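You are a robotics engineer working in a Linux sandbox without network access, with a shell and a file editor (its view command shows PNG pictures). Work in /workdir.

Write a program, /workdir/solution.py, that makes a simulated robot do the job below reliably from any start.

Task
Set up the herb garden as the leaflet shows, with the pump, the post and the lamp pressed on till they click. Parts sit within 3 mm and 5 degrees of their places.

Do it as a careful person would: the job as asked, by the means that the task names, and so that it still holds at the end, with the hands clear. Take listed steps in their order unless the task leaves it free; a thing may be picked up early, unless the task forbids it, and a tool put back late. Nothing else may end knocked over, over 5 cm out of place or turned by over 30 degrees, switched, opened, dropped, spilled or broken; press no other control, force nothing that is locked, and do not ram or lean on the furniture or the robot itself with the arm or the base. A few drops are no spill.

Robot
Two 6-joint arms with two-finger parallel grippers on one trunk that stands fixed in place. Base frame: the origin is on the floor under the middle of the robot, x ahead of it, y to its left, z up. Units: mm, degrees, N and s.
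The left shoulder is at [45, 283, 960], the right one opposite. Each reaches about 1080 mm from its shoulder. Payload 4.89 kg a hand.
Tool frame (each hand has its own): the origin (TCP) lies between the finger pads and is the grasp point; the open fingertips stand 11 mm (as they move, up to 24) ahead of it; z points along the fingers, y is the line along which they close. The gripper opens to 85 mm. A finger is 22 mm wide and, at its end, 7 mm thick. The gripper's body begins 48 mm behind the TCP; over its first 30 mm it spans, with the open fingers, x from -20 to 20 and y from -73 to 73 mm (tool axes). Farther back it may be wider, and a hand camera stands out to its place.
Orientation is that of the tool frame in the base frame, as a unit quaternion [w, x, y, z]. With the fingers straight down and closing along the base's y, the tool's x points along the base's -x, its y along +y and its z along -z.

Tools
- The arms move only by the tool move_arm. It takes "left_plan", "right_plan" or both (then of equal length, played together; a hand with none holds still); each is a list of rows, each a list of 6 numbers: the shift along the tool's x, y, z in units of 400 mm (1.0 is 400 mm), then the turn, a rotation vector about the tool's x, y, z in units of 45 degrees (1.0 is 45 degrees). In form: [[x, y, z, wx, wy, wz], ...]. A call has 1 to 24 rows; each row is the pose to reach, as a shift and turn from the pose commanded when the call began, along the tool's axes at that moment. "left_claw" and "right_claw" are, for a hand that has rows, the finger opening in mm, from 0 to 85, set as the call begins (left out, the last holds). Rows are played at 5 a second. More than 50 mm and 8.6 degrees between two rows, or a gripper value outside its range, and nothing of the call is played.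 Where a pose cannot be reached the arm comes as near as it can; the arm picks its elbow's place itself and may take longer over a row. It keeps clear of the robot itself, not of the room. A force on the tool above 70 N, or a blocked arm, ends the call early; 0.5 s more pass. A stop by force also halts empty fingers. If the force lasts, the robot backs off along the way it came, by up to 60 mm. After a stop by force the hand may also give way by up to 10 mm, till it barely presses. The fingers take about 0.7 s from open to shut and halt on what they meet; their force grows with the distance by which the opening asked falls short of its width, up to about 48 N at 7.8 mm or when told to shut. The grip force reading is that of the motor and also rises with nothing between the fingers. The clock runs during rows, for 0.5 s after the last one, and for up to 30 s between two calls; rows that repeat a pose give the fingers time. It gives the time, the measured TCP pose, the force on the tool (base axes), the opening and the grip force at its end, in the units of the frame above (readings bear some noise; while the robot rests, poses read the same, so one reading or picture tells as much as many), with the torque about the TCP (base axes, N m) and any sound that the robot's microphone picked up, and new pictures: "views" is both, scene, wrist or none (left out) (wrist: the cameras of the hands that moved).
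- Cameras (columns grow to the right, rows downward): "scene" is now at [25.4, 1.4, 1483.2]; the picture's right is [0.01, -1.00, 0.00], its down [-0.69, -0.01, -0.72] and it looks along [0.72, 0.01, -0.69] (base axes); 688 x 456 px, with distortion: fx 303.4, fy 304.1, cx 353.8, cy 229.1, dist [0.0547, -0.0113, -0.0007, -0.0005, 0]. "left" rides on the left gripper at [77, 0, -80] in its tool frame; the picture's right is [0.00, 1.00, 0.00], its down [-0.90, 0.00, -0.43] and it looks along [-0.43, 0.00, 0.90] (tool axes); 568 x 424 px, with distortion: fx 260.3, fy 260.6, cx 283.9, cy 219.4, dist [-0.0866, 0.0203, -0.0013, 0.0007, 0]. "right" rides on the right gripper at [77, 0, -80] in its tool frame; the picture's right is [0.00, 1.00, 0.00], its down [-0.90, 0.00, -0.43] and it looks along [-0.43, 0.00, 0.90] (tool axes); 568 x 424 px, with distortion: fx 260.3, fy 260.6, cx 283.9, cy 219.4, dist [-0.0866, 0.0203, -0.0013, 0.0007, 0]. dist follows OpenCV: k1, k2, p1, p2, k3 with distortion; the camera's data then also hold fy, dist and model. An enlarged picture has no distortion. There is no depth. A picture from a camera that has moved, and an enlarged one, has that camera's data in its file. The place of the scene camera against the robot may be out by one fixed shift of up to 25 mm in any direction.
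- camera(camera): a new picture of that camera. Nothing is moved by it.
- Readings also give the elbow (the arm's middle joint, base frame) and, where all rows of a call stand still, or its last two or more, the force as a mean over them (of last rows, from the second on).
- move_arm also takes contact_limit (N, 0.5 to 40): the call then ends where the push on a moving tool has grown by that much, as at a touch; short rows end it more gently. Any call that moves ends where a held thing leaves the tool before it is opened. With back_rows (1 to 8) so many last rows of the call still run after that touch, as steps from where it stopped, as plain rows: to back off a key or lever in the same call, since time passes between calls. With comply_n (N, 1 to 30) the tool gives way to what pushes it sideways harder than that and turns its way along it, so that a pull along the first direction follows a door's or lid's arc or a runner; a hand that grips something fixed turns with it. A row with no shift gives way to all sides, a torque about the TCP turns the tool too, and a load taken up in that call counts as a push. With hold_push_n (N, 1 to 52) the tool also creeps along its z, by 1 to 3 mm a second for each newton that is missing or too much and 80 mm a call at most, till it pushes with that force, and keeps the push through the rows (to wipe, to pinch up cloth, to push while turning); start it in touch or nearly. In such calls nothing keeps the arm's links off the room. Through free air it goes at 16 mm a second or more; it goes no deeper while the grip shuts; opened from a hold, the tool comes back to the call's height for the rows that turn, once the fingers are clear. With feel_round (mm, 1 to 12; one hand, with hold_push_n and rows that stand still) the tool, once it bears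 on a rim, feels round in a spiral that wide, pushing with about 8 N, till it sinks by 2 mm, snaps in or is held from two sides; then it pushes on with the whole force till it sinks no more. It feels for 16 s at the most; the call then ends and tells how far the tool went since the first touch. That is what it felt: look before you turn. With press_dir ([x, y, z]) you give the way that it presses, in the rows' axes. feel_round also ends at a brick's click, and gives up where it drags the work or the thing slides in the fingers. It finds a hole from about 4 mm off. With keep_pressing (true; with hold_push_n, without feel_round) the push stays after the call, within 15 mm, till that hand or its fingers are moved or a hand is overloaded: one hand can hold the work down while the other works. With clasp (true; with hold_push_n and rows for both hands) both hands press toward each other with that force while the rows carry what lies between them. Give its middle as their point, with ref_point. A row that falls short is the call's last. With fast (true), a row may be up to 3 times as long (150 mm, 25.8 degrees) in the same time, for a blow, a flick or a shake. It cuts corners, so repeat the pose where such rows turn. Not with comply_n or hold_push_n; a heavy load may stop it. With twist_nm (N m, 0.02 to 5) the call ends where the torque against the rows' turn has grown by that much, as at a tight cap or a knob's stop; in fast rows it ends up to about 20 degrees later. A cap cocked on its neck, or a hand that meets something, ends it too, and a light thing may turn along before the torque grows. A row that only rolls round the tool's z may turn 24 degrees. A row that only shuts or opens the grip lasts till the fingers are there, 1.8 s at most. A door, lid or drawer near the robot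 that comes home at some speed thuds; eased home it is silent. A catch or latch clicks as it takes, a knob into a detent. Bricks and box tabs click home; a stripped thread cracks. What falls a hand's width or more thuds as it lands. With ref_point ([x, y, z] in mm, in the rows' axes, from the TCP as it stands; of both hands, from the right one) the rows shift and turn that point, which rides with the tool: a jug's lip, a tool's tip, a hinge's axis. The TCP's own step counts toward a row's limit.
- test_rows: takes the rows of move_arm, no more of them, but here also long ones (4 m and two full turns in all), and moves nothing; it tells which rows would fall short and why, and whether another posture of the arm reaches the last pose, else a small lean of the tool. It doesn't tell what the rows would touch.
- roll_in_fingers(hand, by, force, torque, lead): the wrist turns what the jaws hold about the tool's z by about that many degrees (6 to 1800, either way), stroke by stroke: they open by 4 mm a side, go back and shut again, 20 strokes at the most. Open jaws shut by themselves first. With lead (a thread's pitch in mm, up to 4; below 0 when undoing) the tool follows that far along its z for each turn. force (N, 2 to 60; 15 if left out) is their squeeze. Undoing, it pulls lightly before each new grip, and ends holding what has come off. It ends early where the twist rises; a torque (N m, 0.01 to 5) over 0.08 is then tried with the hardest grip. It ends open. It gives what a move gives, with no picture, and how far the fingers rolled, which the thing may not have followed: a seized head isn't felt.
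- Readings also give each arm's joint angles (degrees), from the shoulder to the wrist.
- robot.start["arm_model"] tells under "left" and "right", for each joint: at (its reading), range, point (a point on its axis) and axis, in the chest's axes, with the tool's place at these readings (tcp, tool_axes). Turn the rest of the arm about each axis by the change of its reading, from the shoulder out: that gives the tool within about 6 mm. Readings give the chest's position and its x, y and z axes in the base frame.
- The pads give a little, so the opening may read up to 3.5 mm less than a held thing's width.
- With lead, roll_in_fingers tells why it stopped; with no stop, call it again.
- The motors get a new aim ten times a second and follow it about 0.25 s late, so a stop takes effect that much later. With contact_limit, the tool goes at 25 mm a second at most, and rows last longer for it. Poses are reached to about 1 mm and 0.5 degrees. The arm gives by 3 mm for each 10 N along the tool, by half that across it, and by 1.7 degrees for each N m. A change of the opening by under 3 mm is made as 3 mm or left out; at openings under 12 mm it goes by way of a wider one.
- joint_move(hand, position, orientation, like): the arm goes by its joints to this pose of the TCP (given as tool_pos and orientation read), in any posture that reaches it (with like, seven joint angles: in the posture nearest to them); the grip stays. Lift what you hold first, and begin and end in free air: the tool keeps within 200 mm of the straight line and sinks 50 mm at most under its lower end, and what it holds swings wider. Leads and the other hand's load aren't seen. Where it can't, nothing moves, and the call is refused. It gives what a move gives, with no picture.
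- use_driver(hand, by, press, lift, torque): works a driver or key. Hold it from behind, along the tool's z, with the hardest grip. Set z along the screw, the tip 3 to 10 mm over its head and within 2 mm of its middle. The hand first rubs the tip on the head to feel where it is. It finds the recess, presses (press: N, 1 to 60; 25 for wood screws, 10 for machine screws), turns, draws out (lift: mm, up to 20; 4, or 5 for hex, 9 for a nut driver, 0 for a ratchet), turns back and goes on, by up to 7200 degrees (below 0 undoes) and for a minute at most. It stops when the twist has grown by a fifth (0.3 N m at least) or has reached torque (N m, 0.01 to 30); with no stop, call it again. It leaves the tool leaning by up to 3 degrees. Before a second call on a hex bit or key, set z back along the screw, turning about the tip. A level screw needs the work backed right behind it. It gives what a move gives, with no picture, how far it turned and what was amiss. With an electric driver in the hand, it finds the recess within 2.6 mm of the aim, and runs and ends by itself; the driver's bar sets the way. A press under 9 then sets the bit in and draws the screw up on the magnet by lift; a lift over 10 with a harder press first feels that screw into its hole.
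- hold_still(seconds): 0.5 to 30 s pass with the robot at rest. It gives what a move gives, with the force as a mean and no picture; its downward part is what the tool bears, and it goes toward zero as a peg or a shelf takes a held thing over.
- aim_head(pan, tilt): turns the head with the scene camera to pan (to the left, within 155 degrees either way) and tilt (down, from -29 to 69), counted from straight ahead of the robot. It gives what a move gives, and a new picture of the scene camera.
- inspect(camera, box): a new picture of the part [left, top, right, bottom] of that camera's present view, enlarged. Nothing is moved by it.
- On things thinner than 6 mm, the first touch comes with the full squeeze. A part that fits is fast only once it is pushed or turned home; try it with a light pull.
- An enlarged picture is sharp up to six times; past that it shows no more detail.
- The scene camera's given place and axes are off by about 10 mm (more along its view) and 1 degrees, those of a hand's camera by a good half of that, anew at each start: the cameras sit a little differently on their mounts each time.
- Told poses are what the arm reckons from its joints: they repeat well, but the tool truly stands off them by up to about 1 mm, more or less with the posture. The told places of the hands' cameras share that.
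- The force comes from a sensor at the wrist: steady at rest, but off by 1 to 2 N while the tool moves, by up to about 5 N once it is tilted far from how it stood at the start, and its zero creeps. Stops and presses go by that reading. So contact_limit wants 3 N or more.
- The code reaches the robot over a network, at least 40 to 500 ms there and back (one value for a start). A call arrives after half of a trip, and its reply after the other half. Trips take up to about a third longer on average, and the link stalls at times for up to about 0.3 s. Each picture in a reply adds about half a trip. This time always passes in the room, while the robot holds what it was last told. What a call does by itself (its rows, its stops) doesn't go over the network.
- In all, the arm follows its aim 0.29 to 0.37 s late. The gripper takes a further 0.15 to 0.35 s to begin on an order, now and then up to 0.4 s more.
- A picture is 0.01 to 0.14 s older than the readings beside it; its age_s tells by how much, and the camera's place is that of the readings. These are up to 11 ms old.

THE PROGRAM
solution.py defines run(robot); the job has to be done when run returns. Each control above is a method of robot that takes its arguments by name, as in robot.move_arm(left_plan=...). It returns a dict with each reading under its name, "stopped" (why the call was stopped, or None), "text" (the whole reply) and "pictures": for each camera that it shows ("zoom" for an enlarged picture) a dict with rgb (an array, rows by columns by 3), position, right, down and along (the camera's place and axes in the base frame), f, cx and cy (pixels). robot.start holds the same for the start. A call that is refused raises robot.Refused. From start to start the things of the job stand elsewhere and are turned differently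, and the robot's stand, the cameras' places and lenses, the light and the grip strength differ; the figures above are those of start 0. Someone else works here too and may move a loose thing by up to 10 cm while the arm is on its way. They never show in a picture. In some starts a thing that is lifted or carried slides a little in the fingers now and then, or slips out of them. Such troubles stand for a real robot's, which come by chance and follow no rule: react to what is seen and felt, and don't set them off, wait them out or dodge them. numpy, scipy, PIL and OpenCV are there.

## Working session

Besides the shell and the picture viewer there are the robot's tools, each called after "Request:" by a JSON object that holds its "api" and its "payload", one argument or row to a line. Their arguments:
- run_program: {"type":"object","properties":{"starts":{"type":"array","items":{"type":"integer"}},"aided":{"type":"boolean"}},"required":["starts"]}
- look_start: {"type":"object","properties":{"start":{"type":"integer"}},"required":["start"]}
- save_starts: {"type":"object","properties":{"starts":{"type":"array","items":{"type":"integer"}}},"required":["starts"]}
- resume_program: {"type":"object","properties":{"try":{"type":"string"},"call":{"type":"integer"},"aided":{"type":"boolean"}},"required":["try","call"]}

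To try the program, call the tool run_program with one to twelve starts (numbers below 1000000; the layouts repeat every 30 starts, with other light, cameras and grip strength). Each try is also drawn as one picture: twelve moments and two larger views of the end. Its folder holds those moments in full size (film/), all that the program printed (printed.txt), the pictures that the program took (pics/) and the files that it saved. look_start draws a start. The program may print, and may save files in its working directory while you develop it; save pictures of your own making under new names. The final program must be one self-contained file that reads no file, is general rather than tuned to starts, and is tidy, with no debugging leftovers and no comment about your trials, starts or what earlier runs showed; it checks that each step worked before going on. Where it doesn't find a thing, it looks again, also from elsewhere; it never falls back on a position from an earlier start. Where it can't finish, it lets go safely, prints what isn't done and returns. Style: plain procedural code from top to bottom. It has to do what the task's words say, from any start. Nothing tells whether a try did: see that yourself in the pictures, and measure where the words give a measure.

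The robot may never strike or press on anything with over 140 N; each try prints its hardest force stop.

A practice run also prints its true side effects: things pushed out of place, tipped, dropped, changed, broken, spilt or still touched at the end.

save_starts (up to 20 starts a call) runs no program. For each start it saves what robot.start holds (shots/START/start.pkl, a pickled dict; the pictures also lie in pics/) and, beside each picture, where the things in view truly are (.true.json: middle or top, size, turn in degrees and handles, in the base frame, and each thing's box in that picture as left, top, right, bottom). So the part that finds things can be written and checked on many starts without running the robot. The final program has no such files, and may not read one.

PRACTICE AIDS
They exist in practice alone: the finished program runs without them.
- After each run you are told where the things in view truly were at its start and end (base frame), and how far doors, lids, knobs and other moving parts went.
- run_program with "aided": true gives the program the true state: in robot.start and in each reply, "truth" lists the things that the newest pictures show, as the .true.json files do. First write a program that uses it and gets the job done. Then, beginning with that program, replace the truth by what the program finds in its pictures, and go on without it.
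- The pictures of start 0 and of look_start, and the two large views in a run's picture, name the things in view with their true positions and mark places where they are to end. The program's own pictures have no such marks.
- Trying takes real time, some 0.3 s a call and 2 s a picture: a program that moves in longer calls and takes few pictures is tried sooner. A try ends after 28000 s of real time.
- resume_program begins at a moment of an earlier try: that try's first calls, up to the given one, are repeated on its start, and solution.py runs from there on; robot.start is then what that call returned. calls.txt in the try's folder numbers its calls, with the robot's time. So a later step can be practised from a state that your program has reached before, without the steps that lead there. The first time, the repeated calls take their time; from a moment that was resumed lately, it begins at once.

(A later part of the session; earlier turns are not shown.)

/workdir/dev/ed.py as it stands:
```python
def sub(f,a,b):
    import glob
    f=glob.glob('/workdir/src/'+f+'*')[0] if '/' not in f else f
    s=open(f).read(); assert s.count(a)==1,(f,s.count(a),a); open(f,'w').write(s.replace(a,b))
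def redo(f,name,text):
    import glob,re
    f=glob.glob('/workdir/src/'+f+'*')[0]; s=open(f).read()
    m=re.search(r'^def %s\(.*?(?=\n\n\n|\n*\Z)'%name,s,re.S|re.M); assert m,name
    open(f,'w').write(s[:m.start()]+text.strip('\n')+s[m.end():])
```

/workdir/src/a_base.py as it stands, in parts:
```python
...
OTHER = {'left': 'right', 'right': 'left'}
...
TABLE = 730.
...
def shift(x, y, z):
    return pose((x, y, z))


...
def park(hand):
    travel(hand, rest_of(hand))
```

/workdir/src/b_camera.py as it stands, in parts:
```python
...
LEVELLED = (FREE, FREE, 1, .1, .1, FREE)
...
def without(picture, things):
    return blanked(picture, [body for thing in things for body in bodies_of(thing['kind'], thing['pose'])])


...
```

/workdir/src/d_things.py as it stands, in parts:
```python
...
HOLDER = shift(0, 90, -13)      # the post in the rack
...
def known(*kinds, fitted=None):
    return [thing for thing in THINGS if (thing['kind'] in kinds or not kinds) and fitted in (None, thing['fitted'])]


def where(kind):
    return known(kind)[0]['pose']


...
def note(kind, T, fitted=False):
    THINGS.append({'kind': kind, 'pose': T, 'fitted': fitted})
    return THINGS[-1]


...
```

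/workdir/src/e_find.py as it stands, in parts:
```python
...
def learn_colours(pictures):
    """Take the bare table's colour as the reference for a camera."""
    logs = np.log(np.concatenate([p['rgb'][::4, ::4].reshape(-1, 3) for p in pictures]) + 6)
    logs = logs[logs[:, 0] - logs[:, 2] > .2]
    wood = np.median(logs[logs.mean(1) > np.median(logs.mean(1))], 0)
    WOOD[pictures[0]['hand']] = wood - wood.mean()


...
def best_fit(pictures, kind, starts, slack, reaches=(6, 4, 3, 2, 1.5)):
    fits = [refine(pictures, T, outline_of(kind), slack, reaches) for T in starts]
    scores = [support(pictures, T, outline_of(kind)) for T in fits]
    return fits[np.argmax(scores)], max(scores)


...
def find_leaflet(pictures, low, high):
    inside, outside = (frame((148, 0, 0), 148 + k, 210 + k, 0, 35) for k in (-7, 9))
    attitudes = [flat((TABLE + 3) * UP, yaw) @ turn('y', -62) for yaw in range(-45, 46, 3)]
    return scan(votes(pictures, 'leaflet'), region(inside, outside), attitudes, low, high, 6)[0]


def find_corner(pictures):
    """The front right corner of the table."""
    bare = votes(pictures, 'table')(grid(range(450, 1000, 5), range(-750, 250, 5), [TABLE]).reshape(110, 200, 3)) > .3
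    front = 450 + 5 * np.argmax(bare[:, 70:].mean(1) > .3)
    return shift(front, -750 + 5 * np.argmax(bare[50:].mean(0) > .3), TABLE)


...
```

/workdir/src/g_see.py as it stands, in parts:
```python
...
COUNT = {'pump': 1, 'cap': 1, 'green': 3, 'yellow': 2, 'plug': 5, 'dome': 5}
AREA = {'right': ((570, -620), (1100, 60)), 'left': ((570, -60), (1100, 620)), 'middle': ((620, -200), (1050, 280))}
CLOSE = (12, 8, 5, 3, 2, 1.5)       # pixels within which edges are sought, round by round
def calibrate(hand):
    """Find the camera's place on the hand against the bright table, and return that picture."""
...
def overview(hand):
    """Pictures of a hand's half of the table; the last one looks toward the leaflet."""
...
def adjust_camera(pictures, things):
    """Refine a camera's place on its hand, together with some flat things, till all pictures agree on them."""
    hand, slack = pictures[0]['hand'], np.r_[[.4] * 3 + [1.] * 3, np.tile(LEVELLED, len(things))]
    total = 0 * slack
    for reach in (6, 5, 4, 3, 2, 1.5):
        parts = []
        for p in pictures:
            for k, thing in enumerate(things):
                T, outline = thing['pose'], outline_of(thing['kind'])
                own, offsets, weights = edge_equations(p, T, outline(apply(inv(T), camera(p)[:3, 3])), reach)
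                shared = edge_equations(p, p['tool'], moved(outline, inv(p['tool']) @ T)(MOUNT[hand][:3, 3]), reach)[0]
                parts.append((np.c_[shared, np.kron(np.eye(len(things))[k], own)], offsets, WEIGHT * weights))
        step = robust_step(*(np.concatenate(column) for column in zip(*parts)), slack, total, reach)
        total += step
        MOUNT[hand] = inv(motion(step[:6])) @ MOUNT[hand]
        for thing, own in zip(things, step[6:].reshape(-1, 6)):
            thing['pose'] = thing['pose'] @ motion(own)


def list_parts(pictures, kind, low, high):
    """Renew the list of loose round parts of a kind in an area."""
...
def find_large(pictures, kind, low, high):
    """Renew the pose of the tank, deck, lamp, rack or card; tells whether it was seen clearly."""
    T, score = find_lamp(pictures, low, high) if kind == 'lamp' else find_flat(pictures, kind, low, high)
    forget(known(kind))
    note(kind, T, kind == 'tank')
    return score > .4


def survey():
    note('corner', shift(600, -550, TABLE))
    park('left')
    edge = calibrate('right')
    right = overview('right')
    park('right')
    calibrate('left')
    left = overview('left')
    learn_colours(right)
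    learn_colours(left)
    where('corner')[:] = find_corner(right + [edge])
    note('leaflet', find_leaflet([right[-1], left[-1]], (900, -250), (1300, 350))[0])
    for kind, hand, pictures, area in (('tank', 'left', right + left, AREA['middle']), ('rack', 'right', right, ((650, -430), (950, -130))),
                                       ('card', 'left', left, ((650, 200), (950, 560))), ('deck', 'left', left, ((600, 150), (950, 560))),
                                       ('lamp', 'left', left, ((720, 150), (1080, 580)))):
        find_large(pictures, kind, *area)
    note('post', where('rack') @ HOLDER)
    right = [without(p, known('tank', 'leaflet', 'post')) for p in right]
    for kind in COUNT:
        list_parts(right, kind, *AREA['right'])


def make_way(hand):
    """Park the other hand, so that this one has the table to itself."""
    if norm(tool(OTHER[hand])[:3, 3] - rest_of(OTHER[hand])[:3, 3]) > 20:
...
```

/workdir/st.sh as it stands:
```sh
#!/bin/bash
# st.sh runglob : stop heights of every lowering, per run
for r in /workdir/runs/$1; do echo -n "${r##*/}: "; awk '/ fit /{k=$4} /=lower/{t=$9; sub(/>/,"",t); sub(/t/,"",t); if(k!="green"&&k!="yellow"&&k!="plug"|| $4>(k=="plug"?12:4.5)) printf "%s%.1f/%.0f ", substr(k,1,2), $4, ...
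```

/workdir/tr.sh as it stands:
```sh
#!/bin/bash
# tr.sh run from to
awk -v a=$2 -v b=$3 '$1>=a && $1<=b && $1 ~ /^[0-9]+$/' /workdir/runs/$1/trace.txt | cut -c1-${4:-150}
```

```bash
cd /workdir && cat > /tmp/e.py <<'EOF'
exec(open('/workdir/dev/ed.py').read())
sub('g','WEIGHT * weights','.3 * weights')
redo('g','survey','''
def survey():
    note('corner', shift(600, -550, TABLE))
    near, views = {}, {}
    for hand in ('right', 'left'):
        park(OTHER[hand])
        near[hand], views[hand] = calibrate(hand), overview(hand)
        learn_colours(views[hand])
    right, left = views['right'], views['left']
    where('corner')[:] = find_corner(right + [near['right']])
    find_large(right + left, 'tank', *AREA['middle'])
    find_large(right, 'rack', (650, -430), (950, -130))
    find_large(left, 'card', (650, 200), (950, 560))
    find_large(left, 'deck', (600, 150), (950, 560))
    adjust_camera([near['left']] + left, known('deck', 'card', 'tank'))
    adjust_camera([near['right']] + right, known('rack', 'tank'))
    where('tank')[:] = best_fit(right + left, 'tank', [where('tank')], LEVELLED, CLOSE[2:])[0]
    find_large(left, 'lamp', (720, 150), (1080, 580))
    note('leaflet', find_leaflet([right[-1], left[-1]], (900, -250), (1300, 350))[0])
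    note('post', where('rack') @ HOLDER)
    right = [without(p, known('tank', 'leaflet', 'post')) for p in right]
    for kind in COUNT:
        list_parts(right, kind, *AREA['right'])
''')
EOF
python3 /tmp/e.py; cat src/d_things.py src/e_find.py
```

```text
# ---------------------------------------------------------------- the things
# Tank, deck and lamp share their axes when assembled: x along the tank, y toward the socket.
# Their origins lie in the middle of the rim, of the plate's top and of the lamp bar's top.
# A round part and the post have their origin in the middle of the foot.

LEVEL = {'tank': 824.2, 'deck': 754.5, 'rack': 748.2, 'card': 735.}
SOCKET = np.array([0., 80., 0.])
HOLDER = shift(0, 90, -13)      # the post in the rack
HOLES = [(-85, 24), (0, 24), (85, 24), (-42.5, -26), (42.5, -26)]
FILL_HOLE = (103, -30)
PLACE = {'pump': (-100.3, -27.4, -81.8), 'deck': (0, 0, 4.5), 'post': (0, 80, -34.2), 'lamp': (0, 0, 180.3)}    # in the tank
SUNK = {'green': 48, 'yellow': 48, 'plug': 44, 'dome': 0, 'cap': 12}                                  # below the deck's top
BASKET = [(9.7, 0), (13.5, 48), (17, 48), (17, 57.5)]
PROFILE = {'green': BASKET, 'yellow': BASKET,
           'plug': [(6.3, 0), (7.75, 1.8), (10.3, 44), (10.3, 64)],
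           'dome': [(20, 0), (19.6, 23), (18.6, 27.5), (16.7, 31), (13, 33.5), (8, 35)],
           'cap': [(7.4, 0), (9.4, 3), (9.8, 12), (15, 12), (15, 14), (12.5, 14.5), (12.5, 27.5)],
           'pump': [(17, 0), (17, 39.5), (14, 41), (14, 66), (12, 68)]}
MARKS = {'green': [(12, 58)], 'yellow': [(12, 58)], 'plug': [], 'dome': [(18.6, 0)], 'cap': [], 'pump': [(17, 27), (12, 68)]}
BLOCKS = {'lamp': [((0, 0, -6), (119.5, 24.5, 5.5)), ((0, 58, -8), (15.6, 33.5, 6.5)), ((0, 80, -24.2), (16, 12, 9.7))],
          'post': [((0, 0, 190), (10, 6, 10)), ((0, 0, 105), (10, 6, 75)), ((0, 0, 16.5), (10, 6, 13.5))]}
SOCKET_TOP = np.vstack([frame(SOCKET, 10.2, 6.2, 0, 2), line((-18, 93, 0), (18, 93, 0), 3)]
                       + [line((x, 68, 0), (x, 93, 0), 3) for x in (-18, 18)])
FLAT = {'tank': np.vstack([frame((0, 0, 0), 135, 65, 15), frame((0, 0, 0), 132, 62, 12), SOCKET_TOP]),
        'socket': SOCKET_TOP, 'seat': ring(PLACE['pump'], 20, 56),
        'deck': np.vstack([frame((0, 0, 0), 135, 65, 15, 8), ring(FILL_HOLE + (0,), 10.2)] + [ring(h + (0,), 13.75) for h in HOLES]),
        'rack': np.vstack([frame((0, 0, 0), 140, 125, 0, 8), ring((-108, 90, 0), 10.3, 12)]
                          + [ring((x, y, 0), r, 8) for x in range(-108, 109, 54) for y, r in ((-95, 12), (-40, 9))]),
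        'card': frame((0, 0, 0), 145, 145, 0, 8)}
# Boxes (centre, half sides, corner radius) that the hands keep clear of.
BULK = {'tank': [((0, y, -47), (135, 1.5, 47)) for y in (-63.5, 63.5)] + [((x, 0, -47), (1.5, 65, 47)) for x in (-133.5, 133.5)]
        + [((0, 79, -47), (18, 14, 47)), ((0, 0, -90), (135, 65, 4))],
        'deck': [((0, 0, -6), (120, 50, 6), 15), ((0, -26, 8.7), (6, 19, 8.7))],
        'rack': [((0, 0, -9), (140, 125, 9)), ((0, 90, 11), (17, 13, 11)), ((100, 90, 5), (0, 0, 5), 6)],
        'card': [((0, 0, -2), (145, 145, 2))],
        'leaflet': [((148, 0, -30), (152, 214, 34))],
        'corner': [((0, -1020, 0), (3000, 1000, 3000))], **BLOCKS}
# Tops on which a small part may come to rest: half sides and height.
TOPS = {'rack': (140, 125, 0), 'card': (145, 145, 0), 'tank': (132, 62, -88), 'deck': (135, 65, 0)}


def size_of(kind):
    """Largest radius and height of a round part."""
    return np.max(PROFILE[kind], 0)


def middle_of(kind, T):
    """The point by which a thing is looked at."""
    return apply(T, (0, 0, size_of(kind)[1] / 2 if kind in PROFILE else 170 * (kind == 'post')))


def sight_lines(rows, eye):
    return rows[:, None, :3] + unit(eye - rows[:, :3])[:, None] * np.r_[1, 2:70:2.][:, None]


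def round_outline(kind, eye):
    """The edges of a round part that show from an eye in its own frame."""
    radii, heights = np.transpose(PROFILE[kind])
    corners = np.vstack([(0, 0), PROFILE[kind], (0, heights[-1])])
    normals = unit(np.diff(corners, axis=0))[:, ::-1] * [1, -1]
    across = ring(0, 1, 28)[:, :3] @ eye
    facing = normals[:, :1] * (across - corners[:-1, :1]) + normals[:, 1:] * (eye[2] - corners[:-1, 1:]) > 0
    rows = [ring((0, 0, z), r, 28) for r, z in MARKS[kind]]
    for k, (r, z) in enumerate(PROFILE[kind]):
        sharp = normals[k, 0] * normals[k + 1, 1] - normals[k, 1] * normals[k + 1, 0] > .9
        rows.append(ring((0, 0, z), r, 28)[(facing[k] != facing[k + 1]) | (sharp & facing[k])])
        cosine = (r - normals[k + 1, 1] * (eye[2] - z) / max(normals[k + 1, 0], 1e-6)) / (norm(eye[:2]) + 1e-6)
        if abs(cosine) < 1 and k + 1 < len(radii) and heights[k + 1] > z + 2:
            for angle in np.arctan2(eye[1], eye[0]) + np.arccos(cosine) * np.array([1, -1]):
                ends = [(a * np.cos(angle), a * np.sin(angle), b) for a, b in corners[k + 1:k + 3]]
                rows.append(line(*ends, 3))
    rows = np.vstack(rows)
    rays = sight_lines(rows, eye)
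    return rows[(norm(rays[..., :2], axis=2) > np.interp(rays[..., 2], heights, radii, 0, 0) - .3).all(1)]


def block_outline(kind, eye):
    """The edges of a thing made of boxes that show from an eye in its own frame."""
    rows = []
    for centre, half in BLOCKS[kind]:
        for axis in range(3):
            for signs in grid((-1, 1), (-1, 1)):
                rows.append(line(*(centre + np.insert(signs, axis, end) * half for end in (-1, 1)), min(half[axis] / 4, 4)))
    rows = np.vstack(rows)
    solids = [solid(np.eye(4), *block) for block in BLOCKS[kind]]
    return rows[gaps(sight_lines(rows, eye), solids).min(1) > -.1]


def flat_outline(kind, eye):
    """The edges of a top; for the tank also the pump's seat, for the deck also the plate's lower edges."""
    rows = FLAT[kind]
    if kind in ('tank', 'seat'):
        seat = FLAT['seat']
        at_rim = seat[:, :3] + (eye - seat[:, :3]) * (seat[:, 2:3] / (seat[:, 2:3] - eye[2]))
        seat = seat[(np.abs(at_rim[:, :2]) < (130, 60)).all(1)]
        return seat if kind == 'seat' else np.vstack([rows, seat])
    if kind == 'deck':
        border = frame((0, 0, -4), 135, 65, 15, 8)
        outward = border[:, :2] - np.clip(border[:, :2], (-120, -50), (120, 50))
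        return np.vstack([rows, border[(unit(outward) * (eye - border[:, :3])[:, :2]).sum(1) > .2 * eye[2]]])
    return rows


def outline_of(kind):
    shape = flat_outline if kind in FLAT else round_outline if kind in PROFILE else block_outline
    return lambda eye: shape(kind, eye)


def moved(outline, T):
    """An outline as it appears in a frame in which the thing has the pose T."""
    def rows_from(eye):
        rows = outline(apply(inv(T), eye))
        return np.c_[apply(T, rows[:, :3]), rows[:, 3:] @ T[:3, :3].T]
    return rows_from


def bodies_of(kind, T):
    """Convex bodies, as arrays of points, that cover a thing."""
    if kind in PROFILE:
        return [apply(T, np.vstack([ring((0, 0, z), r, 16)[:, :3] for r, z in PROFILE[kind]]))]
    return [apply(T, box[0] + grid(*[(-1, 1)] * 3) * np.add(box[1], [*box[2:] * 2, 0, 0, 0][:3])) for box in BULK[kind]]


def solids_of(kind, T):
    if kind in PROFILE:
        radius, height = size_of(kind)
        return [solid(T, (0, 0, height / 2), (0, 0, height / 2), radius)]
    return [solid(T, *box) for box in BULK[kind]]


def balls_of(kind, T):
    """Balls (x, y, z, radius) that fill out a thing."""
    if kind in PROFILE:
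        radius, height = size_of(kind)
        points = np.vstack([ring((0, 0, z), radius - 4, 8)[:, :3] for z in np.linspace(4, height - 4, 4)])
    else:
        reaches = [np.maximum(np.add(box[1], [*box[2:] * 2, 0, 0, 0][:3]) - 4, 0) for box in BULK[kind]]
        points = np.vstack([box[0] + grid(*[np.linspace(-r, r, int(r / 22 + 1.9)) for r in reach])
                            for box, reach in zip(BULK[kind], reaches)])
    return np.c_[apply(T, points), np.full(len(points), 4)]


def load_balls(hand):
    return balls_of(HELD[hand]['kind'], HELD[hand]['pose']) if hand in HELD else np.empty((0, 4))


def known(*kinds, fitted=None):
    return [thing for thing in THINGS if (thing['kind'] in kinds or not kinds) and fitted in (None, thing['fitted'])]


def where(kind):
    return known(kind)[0]['pose']


def forget(things):
    THINGS[:] = [thing for thing in THINGS if not any(thing is other for other in things)]


def note(kind, T, fitted=False):
    THINGS.append({'kind': kind, 'pose': T, 'fitted': fitted})
    return THINGS[-1]


def obstacles(but=()):
    """What the hands have to keep clear of, but for some things; the table comes first."""
    solids = [solid(np.eye(4), (0, 0, TABLE - 50), (3000, 3000, 50 if known('rack') else 260))]
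    return solids + [box for thing in THINGS if not any(thing is other for other in but)
                     for box in solids_of(thing['kind'], thing['pose'])]


def surroundings(hand):
    """The obstacles and the other hand."""
    return obstacles() + [solid(tool(OTHER[hand]), (20, 0, -125), (50, 30, 135), 45)]

# ---------------------------------------------------------------- finding things

def ramp(values, low, high):
    return np.clip((values - low) / (high - low), 0, 1)


def learn_colours(pictures):
    """Take the bare table's colour as the reference for a camera."""
    logs = np.log(np.concatenate([p['rgb'][::4, ::4].reshape(-1, 3) for p in pictures]) + 6)
    logs = logs[logs[:, 0] - logs[:, 2] > .2]
    wood = np.median(logs[logs.mean(1) > np.median(logs.mean(1))], 0)
    WOOD[pictures[0]['hand']] = wood - wood.mean()


def likeness(picture, kind):
    """For each pixel, from 0 to 1, how well its colour suits a kind of thing."""
    if not picture['maps']:
        r, g, b = np.moveaxis(cv2.GaussianBlur(np.log(picture['rgb'] + 6), (0, 0), 1) - WOOD[picture['hand']], 2, 0)
        blue, green, light = b - r, g - (r + b) / 2, (r + g + b) / 3
        light = light - np.nanpercentile(np.r_[light[::4, ::4].ravel(), 0], 75)
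        grey = ramp(blue, .65, .5) * ramp(green, .16, .08)
        maps = {'green': ramp(green, .07, .18) * ramp(green + .45 * blue, .1, .2),
                'yellow': ramp(blue, -.12, -.3) * ramp(green + .25 * blue, -.03, .03) * ramp(green + .45 * blue, .2, .1),
                'plug': ramp(light, -.75, -1.1) * ramp(blue, .05, -.05) * ramp(green, .1, .03),
                'dome': grey * ramp(blue + 3.9 * green, .05, .13) * ramp(blue, -.05, .03) * ramp(light, -1.2, -.8),
                'cap': ramp(blue, .6, 1),
                'pump': np.maximum(ramp(blue, .5, .8), ramp(blue, 0, .12) * ramp(light, -.55, -.85)) * ramp(green, .1, .03),
                'post': ramp(blue, -.4, -.7) * ramp(green + .25 * blue, -.05, -.15),
                'lamp': grey * ramp(blue, .06, .14) * ramp(light, -.3, -.05),
                'leaflet': ramp(blue, .1, .2) * ramp(light, -1.1, -.7),
                'table': ramp(blue, .2, .12) * ramp(light, -1.2, -.8)}
        picture['maps'] = {name: values.astype('f4') for name, values in maps.items()}
    return picture['maps'][kind]


def scan(layer, template, attitudes, low, high, cell):
    """Slide a template over an area in each attitude. Returns the locally best poses and their scores, best first.

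    layer(points) rates a level grid of points; template(attitude) gives points and their weights.
    """
    templates = [template(A) for A in attitudes]
    edge = int(max(np.abs(points[:, :2]).max() for points, _ in templates) / cell) + 2
    nx, ny = ((np.array(high) - low) / cell).astype(int) + 1
    floor = grid(np.arange(-edge, nx + edge), np.arange(-edge, ny + edge), [0]).reshape(nx + 2 * edge, -1, 3) * cell + [*low, 0]
    layers, best, which = {}, np.full((nx, ny), -9.), np.zeros((nx, ny), int)
    for k, (points, weights) in enumerate(templates):
        total = 0
        for (i, j, z), weight in zip(np.round(points / [cell, cell, 4]).astype(int) + [edge, edge, 0], weights.tolist()):
            if z not in layers:
                layers[z] = layer(floor + 4 * z * UP)
            total = total + weight * layers[z][i:i + nx, j:j + ny]
        which[total.real > best] = k
        best = np.maximum(best, total.real)
    peaks = np.argwhere(best == ndimage.maximum_filter(best, int(24 / cell) | 1))
    peaks = sorted(peaks.tolist(), key=lambda p: -best[p[0], p[1]])[:30]
    return [(shift(low[0] + i * cell, low[1] + j * cell, 0) @ attitudes[which[i, j]], best[i, j]) for i, j in peaks]


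def votes(pictures, kind):
    """A layer function: how well the pictures agree that points have the colour of a kind."""
    def layer(points):
        values = np.array([sample(likeness(p, kind), project(p, points)) for p in pictures])
        return ((np.nansum(values, 0) / np.maximum(np.isfinite(values).sum(0), min(len(pictures), 1.3))) ** 2).astype('f4')
    return layer


def region(inside, outside):
    weights = np.r_[np.full(len(inside), 1 / len(inside)), np.full(len(outside), -1 / len(outside))]
    return lambda A: (apply(A, np.vstack([inside[:, :3], outside[:, :3]])), weights)


def find_flat(pictures, kind, low, high, level=None):
    """The pose of the tank, deck, rack or card, from the directions of edges in the plane of its top."""
    def layer(points):
        total = 0
        for p in pictures:
            view = cv2.GaussianBlur(sample(p['soft'], project(p, points)), (0, 0), .6)
            slope = np.nan_to_num(np.gradient(view, axis=0) + 1j * np.gradient(view, axis=1))
            double = (slope ** 2).sum(2)
            total = total + double / (np.abs(double) + .04)
        return ndimage.gaussian_filter(total / len(pictures), .7).astype('c8')

    def template(A):
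        rows = FLAT[kind][::2]
        tangents = rows[:, 3:] @ A[:3, :3].T
        return apply(A, rows[:, :3]), -(tangents[:, 0] - 1j * tangents[:, 1]) ** 2 / len(rows)

    found = scan(layer, template, [flat((level or LEVEL[kind]) * UP, yaw) for yaw in range(0, 360, 3)], low, high, 3)
    starts = [T @ turn('z', angle) for T, _ in found[:3] for angle in (0, 180)]
    return best_fit(pictures, kind, starts, (FREE, FREE, 2, 1, 1, FREE) if kind == 'deck' else LEVELLED)


def best_fit(pictures, kind, starts, slack, reaches=(6, 4, 3, 2, 1.5)):
    fits = [refine(pictures, T, outline_of(kind), slack, reaches) for T in starts]
    scores = [support(pictures, T, outline_of(kind)) for T in fits]
    return fits[np.argmax(scores)], max(scores)


def find_lamp(pictures, low, high):
    inside = np.vstack([grid(range(-110, 111, 20), (-14, 14), [-4]), grid((-7, 7), (38, 53, 68, 83), [-4])])
    outside = np.vstack([grid(range(-110, 111, 20), [-37], [-8]), grid((-105, -80, -55, -32, 32, 55, 80, 105), [37], [-8]),
                         grid((-131, 131), (-12, 12), [-8]), grid((-30, 30), (55, 70, 85), [-8])])
    rests = [(752, 15), (761, 8), (772, 0)]
    attitudes = [flat(z * UP, yaw) @ turn('x', tilt) for yaw in range(0, 360, 4) for z, tilt in rests]
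    found = scan(votes(pictures, 'lamp'), region(inside, outside), attitudes, low, high, 4)
    starts = [flat((*T[:2, 3], z), yaw_of(T)) @ turn('x', tilt) @ turn('y', roll)
              for T, _ in found[:1] for z, tilt in rests for roll in (-6, 0, 6)]
    return best_fit(pictures, 'lamp', starts, [FREE] * 3 + [8] * 3, (9, 7, 5, 4, 3, 2, 1.5))


def find_post(pictures, low, high):
    """The post: in its holder, or lying with its orange top at the likeliest spot."""
    starts = [where('rack') @ HOLDER]
    for level in (TABLE + 8, LEVEL['rack'] + 8):
        top = scan(votes(pictures, 'post'), region(ring(0, 5, 6), ring(0, 22, 12)), [pose(level * UP)], low, high, 2.5)[0][0]
        lying = [top @ turn('z', yaw) @ turn('y', 90) @ turn('z', roll) @ shift(0, 0, -190) for yaw in range(0, 360, 5) for roll in (0, 90)]
        starts += sorted(lying, key=lambda T: -support([coarser(p, T[:3, 3], .4) for p in pictures], T, outline_of('post')))[:4]
    return best_fit(pictures, 'post', starts, (6, 6, 6, 3, 3, 3), (9, 7, 5, 4, 3, 2, 1.5))


def find_leaflet(pictures, low, high):
    inside, outside = (frame((148, 0, 0), 148 + k, 210 + k, 0, 35) for k in (-7, 9))
    attitudes = [flat((TABLE + 3) * UP, yaw) @ turn('y', -62) for yaw in range(-45, 46, 3)]
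    return scan(votes(pictures, 'leaflet'), region(inside, outside), attitudes, low, high, 6)[0]


def find_corner(pictures):
    """The front right corner of the table."""
    bare = votes(pictures, 'table')(grid(range(450, 1000, 5), range(-750, 250, 5), [TABLE]).reshape(110, 200, 3)) > .3
    front = 450 + 5 * np.argmax(bare[:, 70:].mean(1) > .3)
    return shift(front, -750 + 5 * np.argmax(bare[50:].mean(0) > .3), TABLE)


def levels_at(spot):
    """The heights at which a small part near a spot may rest."""
    levels, covered = [], False
    for thing in known(*TOPS):
        T, top = thing['pose'], TOPS[thing['kind']]
        beyond = (np.abs(apply(inv(T), (*spot, T[2, 3]))[:2]) - top[:2]).max()
        levels += [round(T[2, 3] + top[2])] * bool(beyond < 15)
        covered = covered or beyond < -25
    seat = apply(where('tank'), PLACE['pump'])
    levels += [round(seat[2] + 3)] * bool(norm(spot - seat[:2]) < 30)
    return sorted(levels + [TABLE] * (not covered))


def attitudes_of(kind, level):
    """The ways in which a round part can rest on a level, in groups; each has its middle over the origin."""
    height = size_of(kind)[1]
    tilt = {'green': 81.4, 'yellow': 81.4, 'plug': 87, 'cap': 101}.get(kind, 90)
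    axle = max(r * np.sin(np.radians(tilt)) - (z - height / 2) * np.cos(np.radians(tilt)) for r, z in PROFILE[kind])
    ways = [(0, height / 2), (180, height / 2), (tilt, axle)]
    if abs(level - LEVEL['rack']) < 4 and kind not in ('dome', 'pump'):
        ways += [(0, height / 2 - 13)]
    if level == TABLE and kind == 'pump':
        ways += [(68, 27), (114, 27)]
    return [[flat((level + z) * UP, yaw) @ turn('y', tilt) @ shift(0, 0, -height / 2)
             for yaw in range(0, 360, 15 if tilt % 180 else 360)] for tilt, z in ways]


def contrast(pictures, kind, T):
    """How much more the colour of a kind shows just inside a round part's outline than around it."""
    hull, total = bodies_of(kind, T)[0], np.zeros(4)
    for p in pictures:
        corners = cv2.convexHull(project(p, hull))[:, 0]
        lengths = np.r_[0, np.cumsum(norm(corners - np.roll(corners, -1, 0), axis=1))]
        border = np.transpose([np.interp(np.linspace(0, lengths[-1], 41), lengths, np.r_[c, c[0]]) for c in corners.T])
        outward = unit(np.diff(border, axis=0))[:, ::-1] * [1, -1] * p['f'] / norm(camera(p)[:3, 3] - T[:3, 3])
        inner, outer = (sample(likeness(p, kind), (border[1:] + border[:-1]) / 2 + k * outward) for k in (-3.5, 3))
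        total += [np.nansum(inner), np.isfinite(inner).sum(), np.nansum(outer), np.isfinite(outer).sum()]
    return total[0] / max(total[1], 30) - total[2] / max(total[3], 30)


def belief(pictures, kind, T):
    return (support(pictures, T, outline_of(kind)) + contrast(pictures, kind, T)) / 2


def in_tank(T):
    return (np.abs(apply(inv(where('tank')), T[:3, 3]) + 50 * UP) < (132, 62, 50)).all()


def settle(pictures, kind, T, reaches=(4, 3, 2, 1.5)):
    """Fit a round part that stands or lies near a pose; in the tank it may be perched on the seat."""
    slack = (2, 4, 4, 8, 4) if abs(T[2, 2]) < .95 else (4, 4, 3, 3, 3) if in_tank(T) else (4, 4, 1, .5, .5)
    return refine(pictures, T, outline_of(kind), (*slack, FIXED), reaches)


def find_round(pictures, kind, low, high, count):
    """The likeliest parts of a round kind in an area, as (pose, belief), best first."""
    radius, height = size_of(kind)
    inside = np.vstack([ring((0, 0, z), np.interp(z, *np.transpose(PROFILE[kind])[::-1]) - 4, 6)
                        for z in np.linspace(5, height - 5, 4)])
    outside = np.vstack([ring((0, 0, z), radius + 6, 10) for z in (4, height / 2, height - 4)]
                        + [ring((0, 0, z), radius / 2, 3) for z in (-7, height + 7)])
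    layer, template = votes(pictures, kind), region(inside, outside)
    levels = {level for spot in grid(*np.linspace(low, high, 7).T) for level in levels_at(spot)}
    attitudes = [A for level in levels for group in attitudes_of(kind, level) for A in group[::2]]
    found = []
    for rough, score in scan(layer, template, attitudes, low, high, 2.5)[:2 * count + 2]:
        spot = middle_of(kind, rough)[:2]
        if score < .1:
            break
        starts = [scan(layer, template, half, spot - 16, spot + 16, 2)[0][0] for level in levels_at(spot)
                  for group in attitudes_of(kind, level) for half in (group[:12], group[12:]) if half]
        fits = [settle(pictures, kind, T) for T in starts]
        best = middle_of(kind, max(fits, key=lambda T: belief(pictures, kind, T)))
        fits += [settle(pictures, kind, shift(*best[:2], T[2, 3])) for T in starts if T[2, 2] > .99]
        beliefs = [belief(pictures, kind, T) + .04 * (T[2, 2] > .95) for T in fits]
        found.append((settle(pictures, kind, fits[np.argmax(beliefs)]), max(beliefs)))
    found.sort(key=lambda fit: -fit[1])
    return [(T, score) for k, (T, score) in enumerate(found)
            if all(norm(middle_of(kind, T) - middle_of(kind, U)) > 1.8 * radius for U, _ in found[:k])]
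```

```bash
cd /workdir && ./st.sh '028*' | cut -c1-400; ./tr.sh 028_start42 280 390 170
```

```text
028_start36: pu7.5/0 de1.2/0 SLIP S do-0.3/0 do0.2/1 do-0.6/0 do0.3/0 do-0.5/0 ca-0.6/0 po2.1/23 la2.9/12 
028_start42: SD P! S pu8.2/0 de8.4/1 SD do-0.9/0 do-1.2/12 do-0.7/24 do-1.1/0 SD do16.5/12 do15.8/12 do14.9/12 do14.7/11 do14.0/12 do14.1/12 do14.2/12 do14.1/12 do14.4/12 do13.7/12 do13.5/12 do13.9/12 do13.9/12 do13.9/12 do13.4/12 SD P! S do-0.1/12 SD ca-0.1/24 po33.4/24 po-0.2/24 la0.8/12 
028_start63: pu7.3/0 de0.8/0 P! S do-0.7/12 do-1.1/0 P! S do-0.6/0 do-0.7/0 P! S SD do-0.9/0 ca9.5/12 po1.7/1 la18.0/13 
028_start66: SLIP S SD pu8.0/0 de5.7/0 do-0.7/1 do0.3/1 P! S do-0.2/0 do-0.2/0 do-0.6/0 ca-1.8/0 po1.5/24 la2.5/12 
028_start74: SD pu8.4/24 de1.9/0 P! S P! S P! S P! S P! S P! S P! S pl14.5/24 do-2.0/25 P! S P! S do-0.7/0 P! S P! S do-0.9/0 P! S P! S do-1.0/12 S P! S P! S P! S S S 
028_start76: pu7.5/0 de5.5/1 P! S do-0.1/0 do-1.4/12 do-1.1/24 do-0.9/0 SLIP S do-0.3/12 ca10.0/24 po1.7/23 la18.2/0 
028_start83: pu7.8/0 de2.2/0 do-2.0/24 do-1.7/12 do-1.3/12 SD do-0.8/24 do-0.8/12 ca9.3/24 po0.1/12 la1.2/0 
028_start88: SD P! S pu7.6/0 de6.1/0 do-0.6/12 P! S P! S do0.7/0 do0.0/0 do-0.6/0 SD do-0.8/0 ca7.6/24 po2.0/24 la6.4/24 
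280  810   =line_up <803.4 81.5 861.5 y157.8 t168.0> 
281  813   =lower -1.19 <804.1 81.1 860.3 y157.6 t168.0> F[-0.1 -1.2  2.6] w38.1 g4
282  816  =release <808.7 79.3 828.6 y22.5 t0.2> <803.8 81.0 914.5 y157.6 t168.0> F[-0.3 -1.7  0. ] w50.0 g0
283  816  =sits <808.0 79.7 829.8 y7.6 t0.1> s0.47 [-0.4 -0.4 -0.2  0.  -0.  -0. ]
283  816 =fit True 
283  816 fit dome [85 24]
283  816  =choose [right dome<840.5 -283.9 747.3 y-0.0 t0.1>] 
283  816  pick right dome<840.5 -283.9 747.3 y-0.0 t0.1> <892.3 91.0 829.7 y7.6 t0.1>
285  822   =fit_loose True dome<841.1 -284.0 747.5 y-0.0 t0.1> s0.70 b0.75
287  828   =clasp True <832.1 -284.5 779.0 y-179.4 t156.0> F[-1.  -2.4  1.2] w38.9 g7
288  831  =pick True 
288  831  =well_held True 
288  831  insert right dome [85 24]
291  837    =fit_load 0.63 dome<4.5 0.1 32.4 y-179.6 t156.0>
291  837    =fit_garden True <811.8 55.3 824.6 y7.6 t0.0> s0.68
292  840   =line_up <884.5 86.8 860.5 y-156.9 t156.1> 
293  842   =lower -0.73 <885.1 86.5 859.8 y-156.9 t155.8> F[ 0.1 -1.3  3.5] w38.9 g6
294  846  =release <893.6 89.9 828.4 y22.5 t0.2> <884.9 86.9 913.9 y-157.0 t156.3> F[-0.6 -1.9  0.1] w49.6 g0
295  846  =sits <892.9 90.3 829.1 y7.6 t0.0> s0.49 [ 0.4 -0.7 -0.1  0.   0.   0. ]
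295  846 =fit True 
295  846 fit dome [-42.50 -26]
295  846  =choose [right dome<840.2 -122.4 747.7 y-0.0 t0.1>] 
295  846  pick right dome<840.2 -122.4 747.7 y-0.0 t0.1> <773.1 23.9 829.1 y7.6 t0.0>
297  850   =fit_loose True dome<841.5 -122.2 747.7 y0.0 t0.1> s0.53 b0.64
299  857   =clasp True <841.8 -122.5 778.5 y-164.9 t179.8> F[ 0.2 -0.7  0. ] w38.5 g3
300  859  =pick True 
300  859  =well_held True 
300  859  insert right dome [-42.50 -26]
302  863    =fit_load 0.59 dome<0.2 -0.0 30.8 y-164.9 t179.9>
302  863    =fit_garden True <811.7 54.7 825.0 y7.5 t0.1> s0.72
303  866   =line_up <773.2 23.4 860.3 y-157.4 t179.9> 
304  868   =lower -1.14 <773.5 23.7 859.2 y-157.4 t179.5> F[-0.2 -0.8  2.5] w38.9 g5
305  872  =release <773.3 23.9 828.4 y7.5 t0.5> <773.6 23.8 913.6 y-157.4 t179.5> F[ 0.3 -0.8 -0.5] w49.6 g0
306  872  =sits <773.0 23.3 829.5 y7.5 t0.1> s0.67 [ 0.2  0.4  0.1 -0.   0.  -0. ]
306  872 =fit True 
306  872 fit dome [42.50 -26]
306  872  =choose [right dome<874.0 -478.9 730.5 y-0.0 t0.1>] 
306  872  pick right dome<874.0 -478.9 730.5 y-0.0 t0.1> <857.3 34.4 829.5 y7.5 t0.1>
309  881   =fit_loose True dome<875.5 -478.9 730.8 y-0.0 t0.1> s0.46 b0.64
310  886      ! move_arm stopped=row 3 (right hand): the held thing left the tool; [array([ 866.4, -469.3,  761.3])] heard=None
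311  888   =clasp True <866.4 -469.3 761.3 y134.9 t143.9> F[-2.4 -1.5  0.4] w39.6 g0
312  891  =pick True 
312  891  =well_held False 
312  891  set_down right
312  891   =resting_place <853.5 -313.4 778.7 y149.9 t143.9> 
315  904   =release <865.2 -319.9 749.2 y15.0 t0.0> <853.7 -313.4 834.5 y150.0 t143.9> F[-2.3 -2.   0.5] w49.2 g0
315  904  =set_down dome<865.0 -320.0 748.2 y15.0 t0.0> 
315  904  =choose [right dome<865.0 -320.0 748.2 y15.0 t0.0>] 
315  904  pick right dome<865.0 -320.0 748.2 y15.0 t0.0> <857.3 34.4 829.5 y7.5 t0.1>
317  910   =fit_loose True dome<865.7 -316.8 748.2 y15.0 t0.0> s0.39 b0.56
319  916   =clasp True <871.3 -316.4 780.1 y-179.9 t168.2> F[ 0.8  0.7 -0.4] w38.9 g6
320  919  =pick True 
320  919  =well_held True 
320  919  insert right dome [42.50 -26]
323  927    =fit_load 0.63 dome<-4.2 0.1 32.5 y164.8 t168.2>
323  927    =fit_garden True <812.6 56.5 826.0 y7.8 t0.1> s0.64
324  929   =line_up <858.0 33.9 863.1 y82.8 t168.2> 
325  931   =lower 16.48 <857.9 33.5 879.6 y83.1 t168.1> F[ 0.6 -1.  -0.2] w38.9 g5
328  934    =fit_load 0.61 dome<-4.9 0.1 31.3 y164.8 t168.2>
328  934    =fit_garden True <812.3 56.3 825.8 y7.8 t0.1> s0.66
329  936   =line_up <857.9 34.6 861.9 y82.8 t168.2> 
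330  938   =lower 15.79 <858.4 34.9 877.7 y83.0 t168.0> F[ 0.3 -0.8  0.1] w38.9 g6
332  941   =lower 14.89 <860.0 35.3 876.8 y83.0 t168.0> F[ 0.  -1.3  0.4] w38.9 g6
334  944   =lower 14.69 <858.0 37.3 876.6 y82.9 t168.6> F[ 0.  -1.  -0.2] w38.9 g5
336  947   =lower 13.99 <855.9 36.0 875.9 y82.5 t168.1> F[ 0.3 -0.7  1.1] w38.9 g5
338  950   =lower 14.09 <856.5 33.3 876.0 y83.0 t168.1> F[ 0.  -0.6  0.7] w38.9 g5
340  953   =lower 14.19 <857.6 32.4 876.1 y83.0 t168.1> F[-0.1 -1.2  0.2] w38.9 g5
342  956   =lower 14.09 <859.6 33.6 876.0 y82.9 t168.1> F[ 0.1 -1.4  0. ] w38.9 g4
346  961    =fit_load 0.62 dome<-3.0 0.1 31.0 y164.8 t168.2>
346  961    =fit_garden True <813.1 56.4 825.8 y7.8 t0.1> s0.65
347  963   =line_up <857.6 33.2 861.1 y67.9 t168.2> 
348  965   =lower 14.42 <857.4 33.2 875.5 y68.1 t168.1> F[ 0.4 -1.2  0.3] w38.9 g5
350  968   =lower 13.72 <860.4 35.6 874.8 y67.7 t168.4> F[-0.2 -1.8  0.3] w38.9 g5
352  972   =lower 13.52 <857.5 35.9 874.6 y68.0 t168.0> F[-0.3 -0.8  0.1] w38.9 g5
354  974   =lower 13.92 <854.5 34.4 875.0 y68.0 t168.0> F[-0.1 -1.1  0.9] w38.9 g5
356  978   =lower 13.92 <854.8 31.5 875.0 y67.6 t168.5> F[ 0.1 -1.  -0.1] w38.9 g5
358  981   =lower 13.92 <857.9 30.2 875.0 y67.9 t168.2> F[-0.2 -1.5  0.5] w38.9 g5
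360  984   =lower 13.42 <860.6 31.6 874.5 y68.0 t168.0> F[-0.3 -1.5  0.6] w38.9 g5
361  986  PRINT Trying again, as the dome does not go into its place
361  986  set_down right
361  986   =resting_place <863.4 -143.0 779.1 y60.1 t168.2> 
364  999   =release <864.6 -139.7 745.5 y-105.2 t0.2> <862.8 -142.8 831.3 y60.0 t168.0> F[-0.1 -0.8 -0.1] w49.6 g0
364  999  =set_down dome<865.0 -140.0 748.2 y-105.0 t0.0> 
364  999  =choose [right dome<865.0 -140.0 748.2 y-105.0 t0.0>] 
364  999  pick right dome<865.0 -140.0 748.2 y-105.0 t0.0> <858.7 36.4 830.2 y7.8 t0.1>
368 1009   =fit_loose False dome<865.0 -140.0 748.2 y-105.0 t0.0> s0.17 b0.17
368 1009  =pick False 
368 1009  search right dome [ 865.  -140.   765.7]
368 1009   seen_near right dome [ 865.  -140.   765.7]
375 1028    =list_parts None [dome<868.4 -134.7 781.8 y180.0 t179.9>]
375 1028   =seen_near True 
375 1028  =choose [right dome<868.4 -134.7 781.8 y180.0 t179.9>] 
375 1028  pick right dome<868.4 -134.7 781.8 y180.0 t179.9> <858.7 36.4 830.2 y7.8 t0.1>
379 1038   =fit_loose True dome<868.6 -135.6 782.5 y-180.0 t179.8> s0.48 b0.64
381 1044   =fit_loose True dome<868.5 -135.5 782.6 y-180.0 t179.7> s0.46 b0.60
383 1050   =clasp True <868.8 -134.8 791.7 y-165.1 t179.4> F[ 0.2 -0.2  0.1] w38.9 g5
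384 1053  =pick True 
384 1053  hand_over right <858.7 36.4 830.2 y7.8 t0.1>
385 1053   =fit_load 0.73 dome<0.2 0.0 9.0 y14.9 t0.3>
385 1053   =meeting [<712.9 188.5 999.2 y158.3 t95.0> <1.2 4.6 31.5 y75.0 t168.0> 39.55] 
```

```bash
cd /workdir && cat dev/rec.py; cat tr.sh st.sh draw.sh; ls runs | tail -30; ls runs/028_start42 | grep -v '^p[0-9]' ; grep -h "fit_loose" runs/02[78]*/trace.txt | grep dome | awk '{print $4, $(NF-1), $NF}' | sort | awk '{printf "%s %s %s; ", substr($1,1,1), $2, $3}'
```

```text
import pickle, time as _time, traceback
from PIL import Image
np.set_printoptions(precision=1, suppress=True, linewidth=200)
import sys, builtins
class DevStop(BaseException): pass
def print(*a, **k):
    if not k:
        e = sys.exc_info()[1]
        say('PRINT', *a)
        if e is not None and not isinstance(e, (RuntimeError, DevStop)): say(traceback.format_exc())
    builtins.print(*a, **k)
class Rec:
    def __init__(s, robot):
        s.r = robot; s.start = robot.start; s.Refused = robot.Refused; s.n = globals().get('FIRST', 0); s.last = dict(robot.start)
        s.keep('start', {}, robot.start)
    def keep(s, name, kw, r):
        d = {k: v for k, v in r.items() if k not in('pictures',)}
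        d['pictures'] = {c: {a: b for a, b in p.items() if a != 'rgb'} for c, p in (r.get('pictures') or {}).items()}
        for c, p in (r.get('pictures') or {}).items():
            fn = f'p{s.n:03d}_{c}.png'; d['pictures'][c]['file'] = fn
            Image.fromarray(p['rgb']).save(fn, compress_level=1)
        d['state'] = {k: v for k, v in {**s.last, **d}.items() if k.startswith(('left_', 'right_')) or k == 'time'}
        d['first'] = globals().get('FIRST', 0); d['mem'] = (MOUNT, WOOD, THINGS, HELD)
        with open('log.pkl', 'ab') as f: pickle.dump((name, kw, d), f)
        if (r.get('stopped') and 'as much as was asked' not in r['stopped']) or r.get('heard'): say('  !', name, 'stopped=%s' % str(r.get('stopped'))[11:60], [s.last.get(h + '_tool_pos') and np.array(r[h + '_tool_pos']) for h in SIDE if h + '_plan' in kw], 'heard=%s' % r.get('heard'))
        s.n += 1
    def __getattr__(s, name):
        f = getattr(s.r, name)
        def g(**kw):
            if s.n > LIMIT[0] or sum(TROUBLE) > LIMIT[1]: raise DevStop('dev stop')
            r = f(**kw); s.keep(name, kw, r)
            s.last.update({k: v for k, v in r.items() if k != 'pictures'})
            return r
        return g
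DEPTH = [0]; LIMIT = [1100, 5]; TROUBLE = []
def say(*a):
    with open('trace.txt', 'a') as f: print('%3d %4.0f' % (getattr(NOW.get('robot'), 'n', 0), NOW.get('time', 0)), ' ' * DEPTH[0] + ' '.join(map(str, a)), file=f)
def brief(v):
    if isinstance(v, np.ndarray) and v.shape == (4, 4): return '<%.1f %.1f %.1f y%.1f t%.1f>' % (*v[:3, 3], yaw_of(v), angle_between(v[:3, 2], UP))
    if isinstance(v, dict): return 'pic' if 'rgb' in v else v['kind'] + brief(v['pose'])
    if isinstance(v, (list, tuple)): return '[' + ' '.join(map(brief, v[:4])) + ']'
    if isinstance(v, (float, np.floating)): return '%.2f' % v
    return '' if callable(v) else str(v)
def traced(name, enter=True, extra=None):
    f = globals()[name]
    def g(*a, **k):
        if name == 'fit': TROUBLE.clear()
        if name == 'search': TROUBLE.append(1)
        if enter: say(name, *map(brief, a))
        DEPTH[0] += 1
        try: r = f(*a, **k)
        finally: DEPTH[0] -= 1
        if r is not None or extra: say('=' + name, brief(r), extra(*a) if extra else '')
        return r
    globals()[name] = g
def vec(D): return np.r_[D[:3,3],Rotation.from_matrix(D[:3,:3]).as_rotvec(degrees=True)]
def state(hand, *a): return '%s F%s w%.1f g%.0f' % (brief(tool(hand)), np.array(NOW[hand + '_wrist_force']), opening(hand), NOW[hand + '_gripper_force'])
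LAST = {}
def keeping(name):
    f = globals()[name]
    def g(*a, **k):
        LAST[name] = f(*a, **k); return LAST[name]
    globals()[name] = g
for _n in ('support', 'belief', 'best_fit', 'refine'): keeping(_n)
for _n in ('fit', 'search', 'pick', 'hand_over', 'insert', 'measure_garden', 'set_down', 'shift_tank'): traced(_n)
for _n in ('choose', 'better_place', 'meeting', 'match_fingers', 'line_up', 'well_held', 'resting_place'): traced(_n, False)
for _n in ('clasp', 'press', 'release', 'tamp'): traced(_n, False, state)
traced('find_large', False, lambda p, k, *a: '%s %s' % (k, brief(LAST['best_fit'])))
traced('list_parts', False, lambda p, k, *a: brief(known(k, fitted=False)))
traced('fit_loose', False, lambda p, t: '%s s%.2f b%.2f' % (brief(t), LAST['support'], LAST.get('belief', 0)))
traced('fit_garden', False, lambda *a: '%s s%.2f' % (brief(where('tank')), LAST['support']))
traced('fit_seat', False, lambda *a: brief(LAST['best_fit']))
traced('lower', False, state)
traced('seen_near'); traced('deck_sits', False, lambda *a: brief(LAST['best_fit']))
traced('fit_load', False, lambda p, *a: brief(HELD[p['hand']]))
keeping('sits')
traced('sits', False, lambda h, k, hole: 's%.2f %s' % (LAST['support'], vec(inv(place_of(k, hole)) @ LAST['refine'])))
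_run = run
def run(robot):
    try: _run(Rec(robot))
    except DevStop: print('dev stop')
    print('cpu %.0f' % _time.process_time())
#!/bin/bash
# tr.sh run from to
awk -v a=$2 -v b=$3 '$1>=a && $1<=b && $1 ~ /^[0-9]+$/' /workdir/runs/$1/trace.txt | cut -c1-${4:-150}
#!/bin/bash
# st.sh runglob : stop heights of every lowering, per run
for r in /workdir/runs/$1; do echo -n "${r##*/}: "; awk '/ fit /{k=$4} /=lower/{t=$9; sub(/>/,"",t); sub(/t/,"",t); if(k!="green"&&k!="yellow"&&k!="plug"|| $4>(k=="plug"?12:4.5)) printf "%s%.1f/%.0f ", substr(k,1,2), $4, 180-t} /  set_down/{printf "SD "} / search /{printf "S "} /=pick False/{printf "P! "} /=sits None/{printf "sits! "} /=tamp False/{printf "tamp! "} /slipped/{printf "SLIP "}' $r/trace.txt; echo; done
#!/bin/bash
# draw.sh cols scale run:call ...   (call is snapped to the last inspect call at or before it)
c=$1; s=$2; shift 2; rm -f /workdir/v/a.png
python3 -c "
exec(open('/workdir/dev/lib.py').read()); ims=[]
for a in '$*'.split():
    r,cs=a.split(':'); r=sorted(glob.glob('/workdir/runs/'+r))[-1]; L=log(r); ims+=[drawn(r,L,max(i for i in range(min(int(c)+1,len(L))) if L[i][0]=='inspect')) for c in cs.split(',')]
save(ims,$c,$s)"
020_start2
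020_start29
020_start5
021_start2
021_start29
022_start2
023_start2
023_start29
023_start9
024_start9
025_start9
026_start34
026_start36
026_start40
027_start63
027_start64
027_start66
027_start70
027_start74
027_start76
027_start83
027_start88
028_start36
028_start42
028_start63
028_start66
028_start74
028_start76
028_start83
028_start88
calls.txt
film
film.png
log.pkl
pics
printed.txt
solution.py
trace.txt
F s0.17 b0.17; F s0.21 b0.44; F s0.22 b0.38; F s0.23 b0.38; F s0.29 b0.33; F s0.29 b0.38; F s0.31 b0.47; F s0.31 b0.48; F s0.31 b0.53; F s0.37 b0.41; F s0.43 b0.44; F s0.45 b0.52; T s0.39 b0.56; T s0.40 b0.57; T s0.42 b0.62; T s0.43 b0.62; T s0.45 b0.56; T s0.45 b0.57; T s0.45 b0.64; T s0.46 b0.60; T s0.46 b0.64; T s0.46 b0.72; T s0.47 b0.64; T s0.48 b0.64; T s0.49 b0.62; T s0.50 b0.56; T s0.50 b0.65; T s0.50 b0.74; T s0.51 b0.58; T s0.51 b0.60; T s0.52 b0.69; T s0.53 b0.62; T s0.53 b0.63; T s0.53 b0.64; T s0.53 b0.71; T s0.55 b0.61; T s0.55 b0.69; T s0.56 b0.61; T s0.56 b0.65; T s0.56 b0.68; T s0.56 b0.71; T s0.57 b0.59; T s0.57 b0.62; T s0.57 b0.65; T s0.59 b0.60; T s0.59 b0.64; T s0.60 b0.71; T s0.60 b0.78; T s0.61 b0.78; T s0.63 b0.64; T s0.63 b0.79; T s0.64 b0.64; T s0.64 b0.65; T s0.64 b0.67; T s0.64 b0.74; T s0.65 b0.66; T s0.65 b0.76; T s0.66 b0.75; T s0.67 b0.68; T s0.67 b0.72; T s0.67 b0.80; T s0.67 b0.82; T s0.68 b0.67; T s0.68 b0.70; T s0.68 b0.76; T s0.68 b0.78; T s0.68 b0.82; T s0.68 b0.82; T s0.69 b0.77; T s0.69 b0.85; T s0.70 b0.75; T s0.70 b0.79; T s0.70 b0.83; T s0.70 b0.85; T s0.71 b0.67; T s0.71 b0.68; T s0.71 b0.71; T s0.71 b0.76; T s0.72 b0.72; T s0.72 b0.75; T s0.72 b0.81; T s0.75 b0.69; T s0.76 b0.78; T s0.77 b0.85; T s0.79 b0.82; T s0.79 b0.83; T s0.79 b0.89; T s0.80 b0.73; T s0.80 b0.88; T s0.83 b0.89; 
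```

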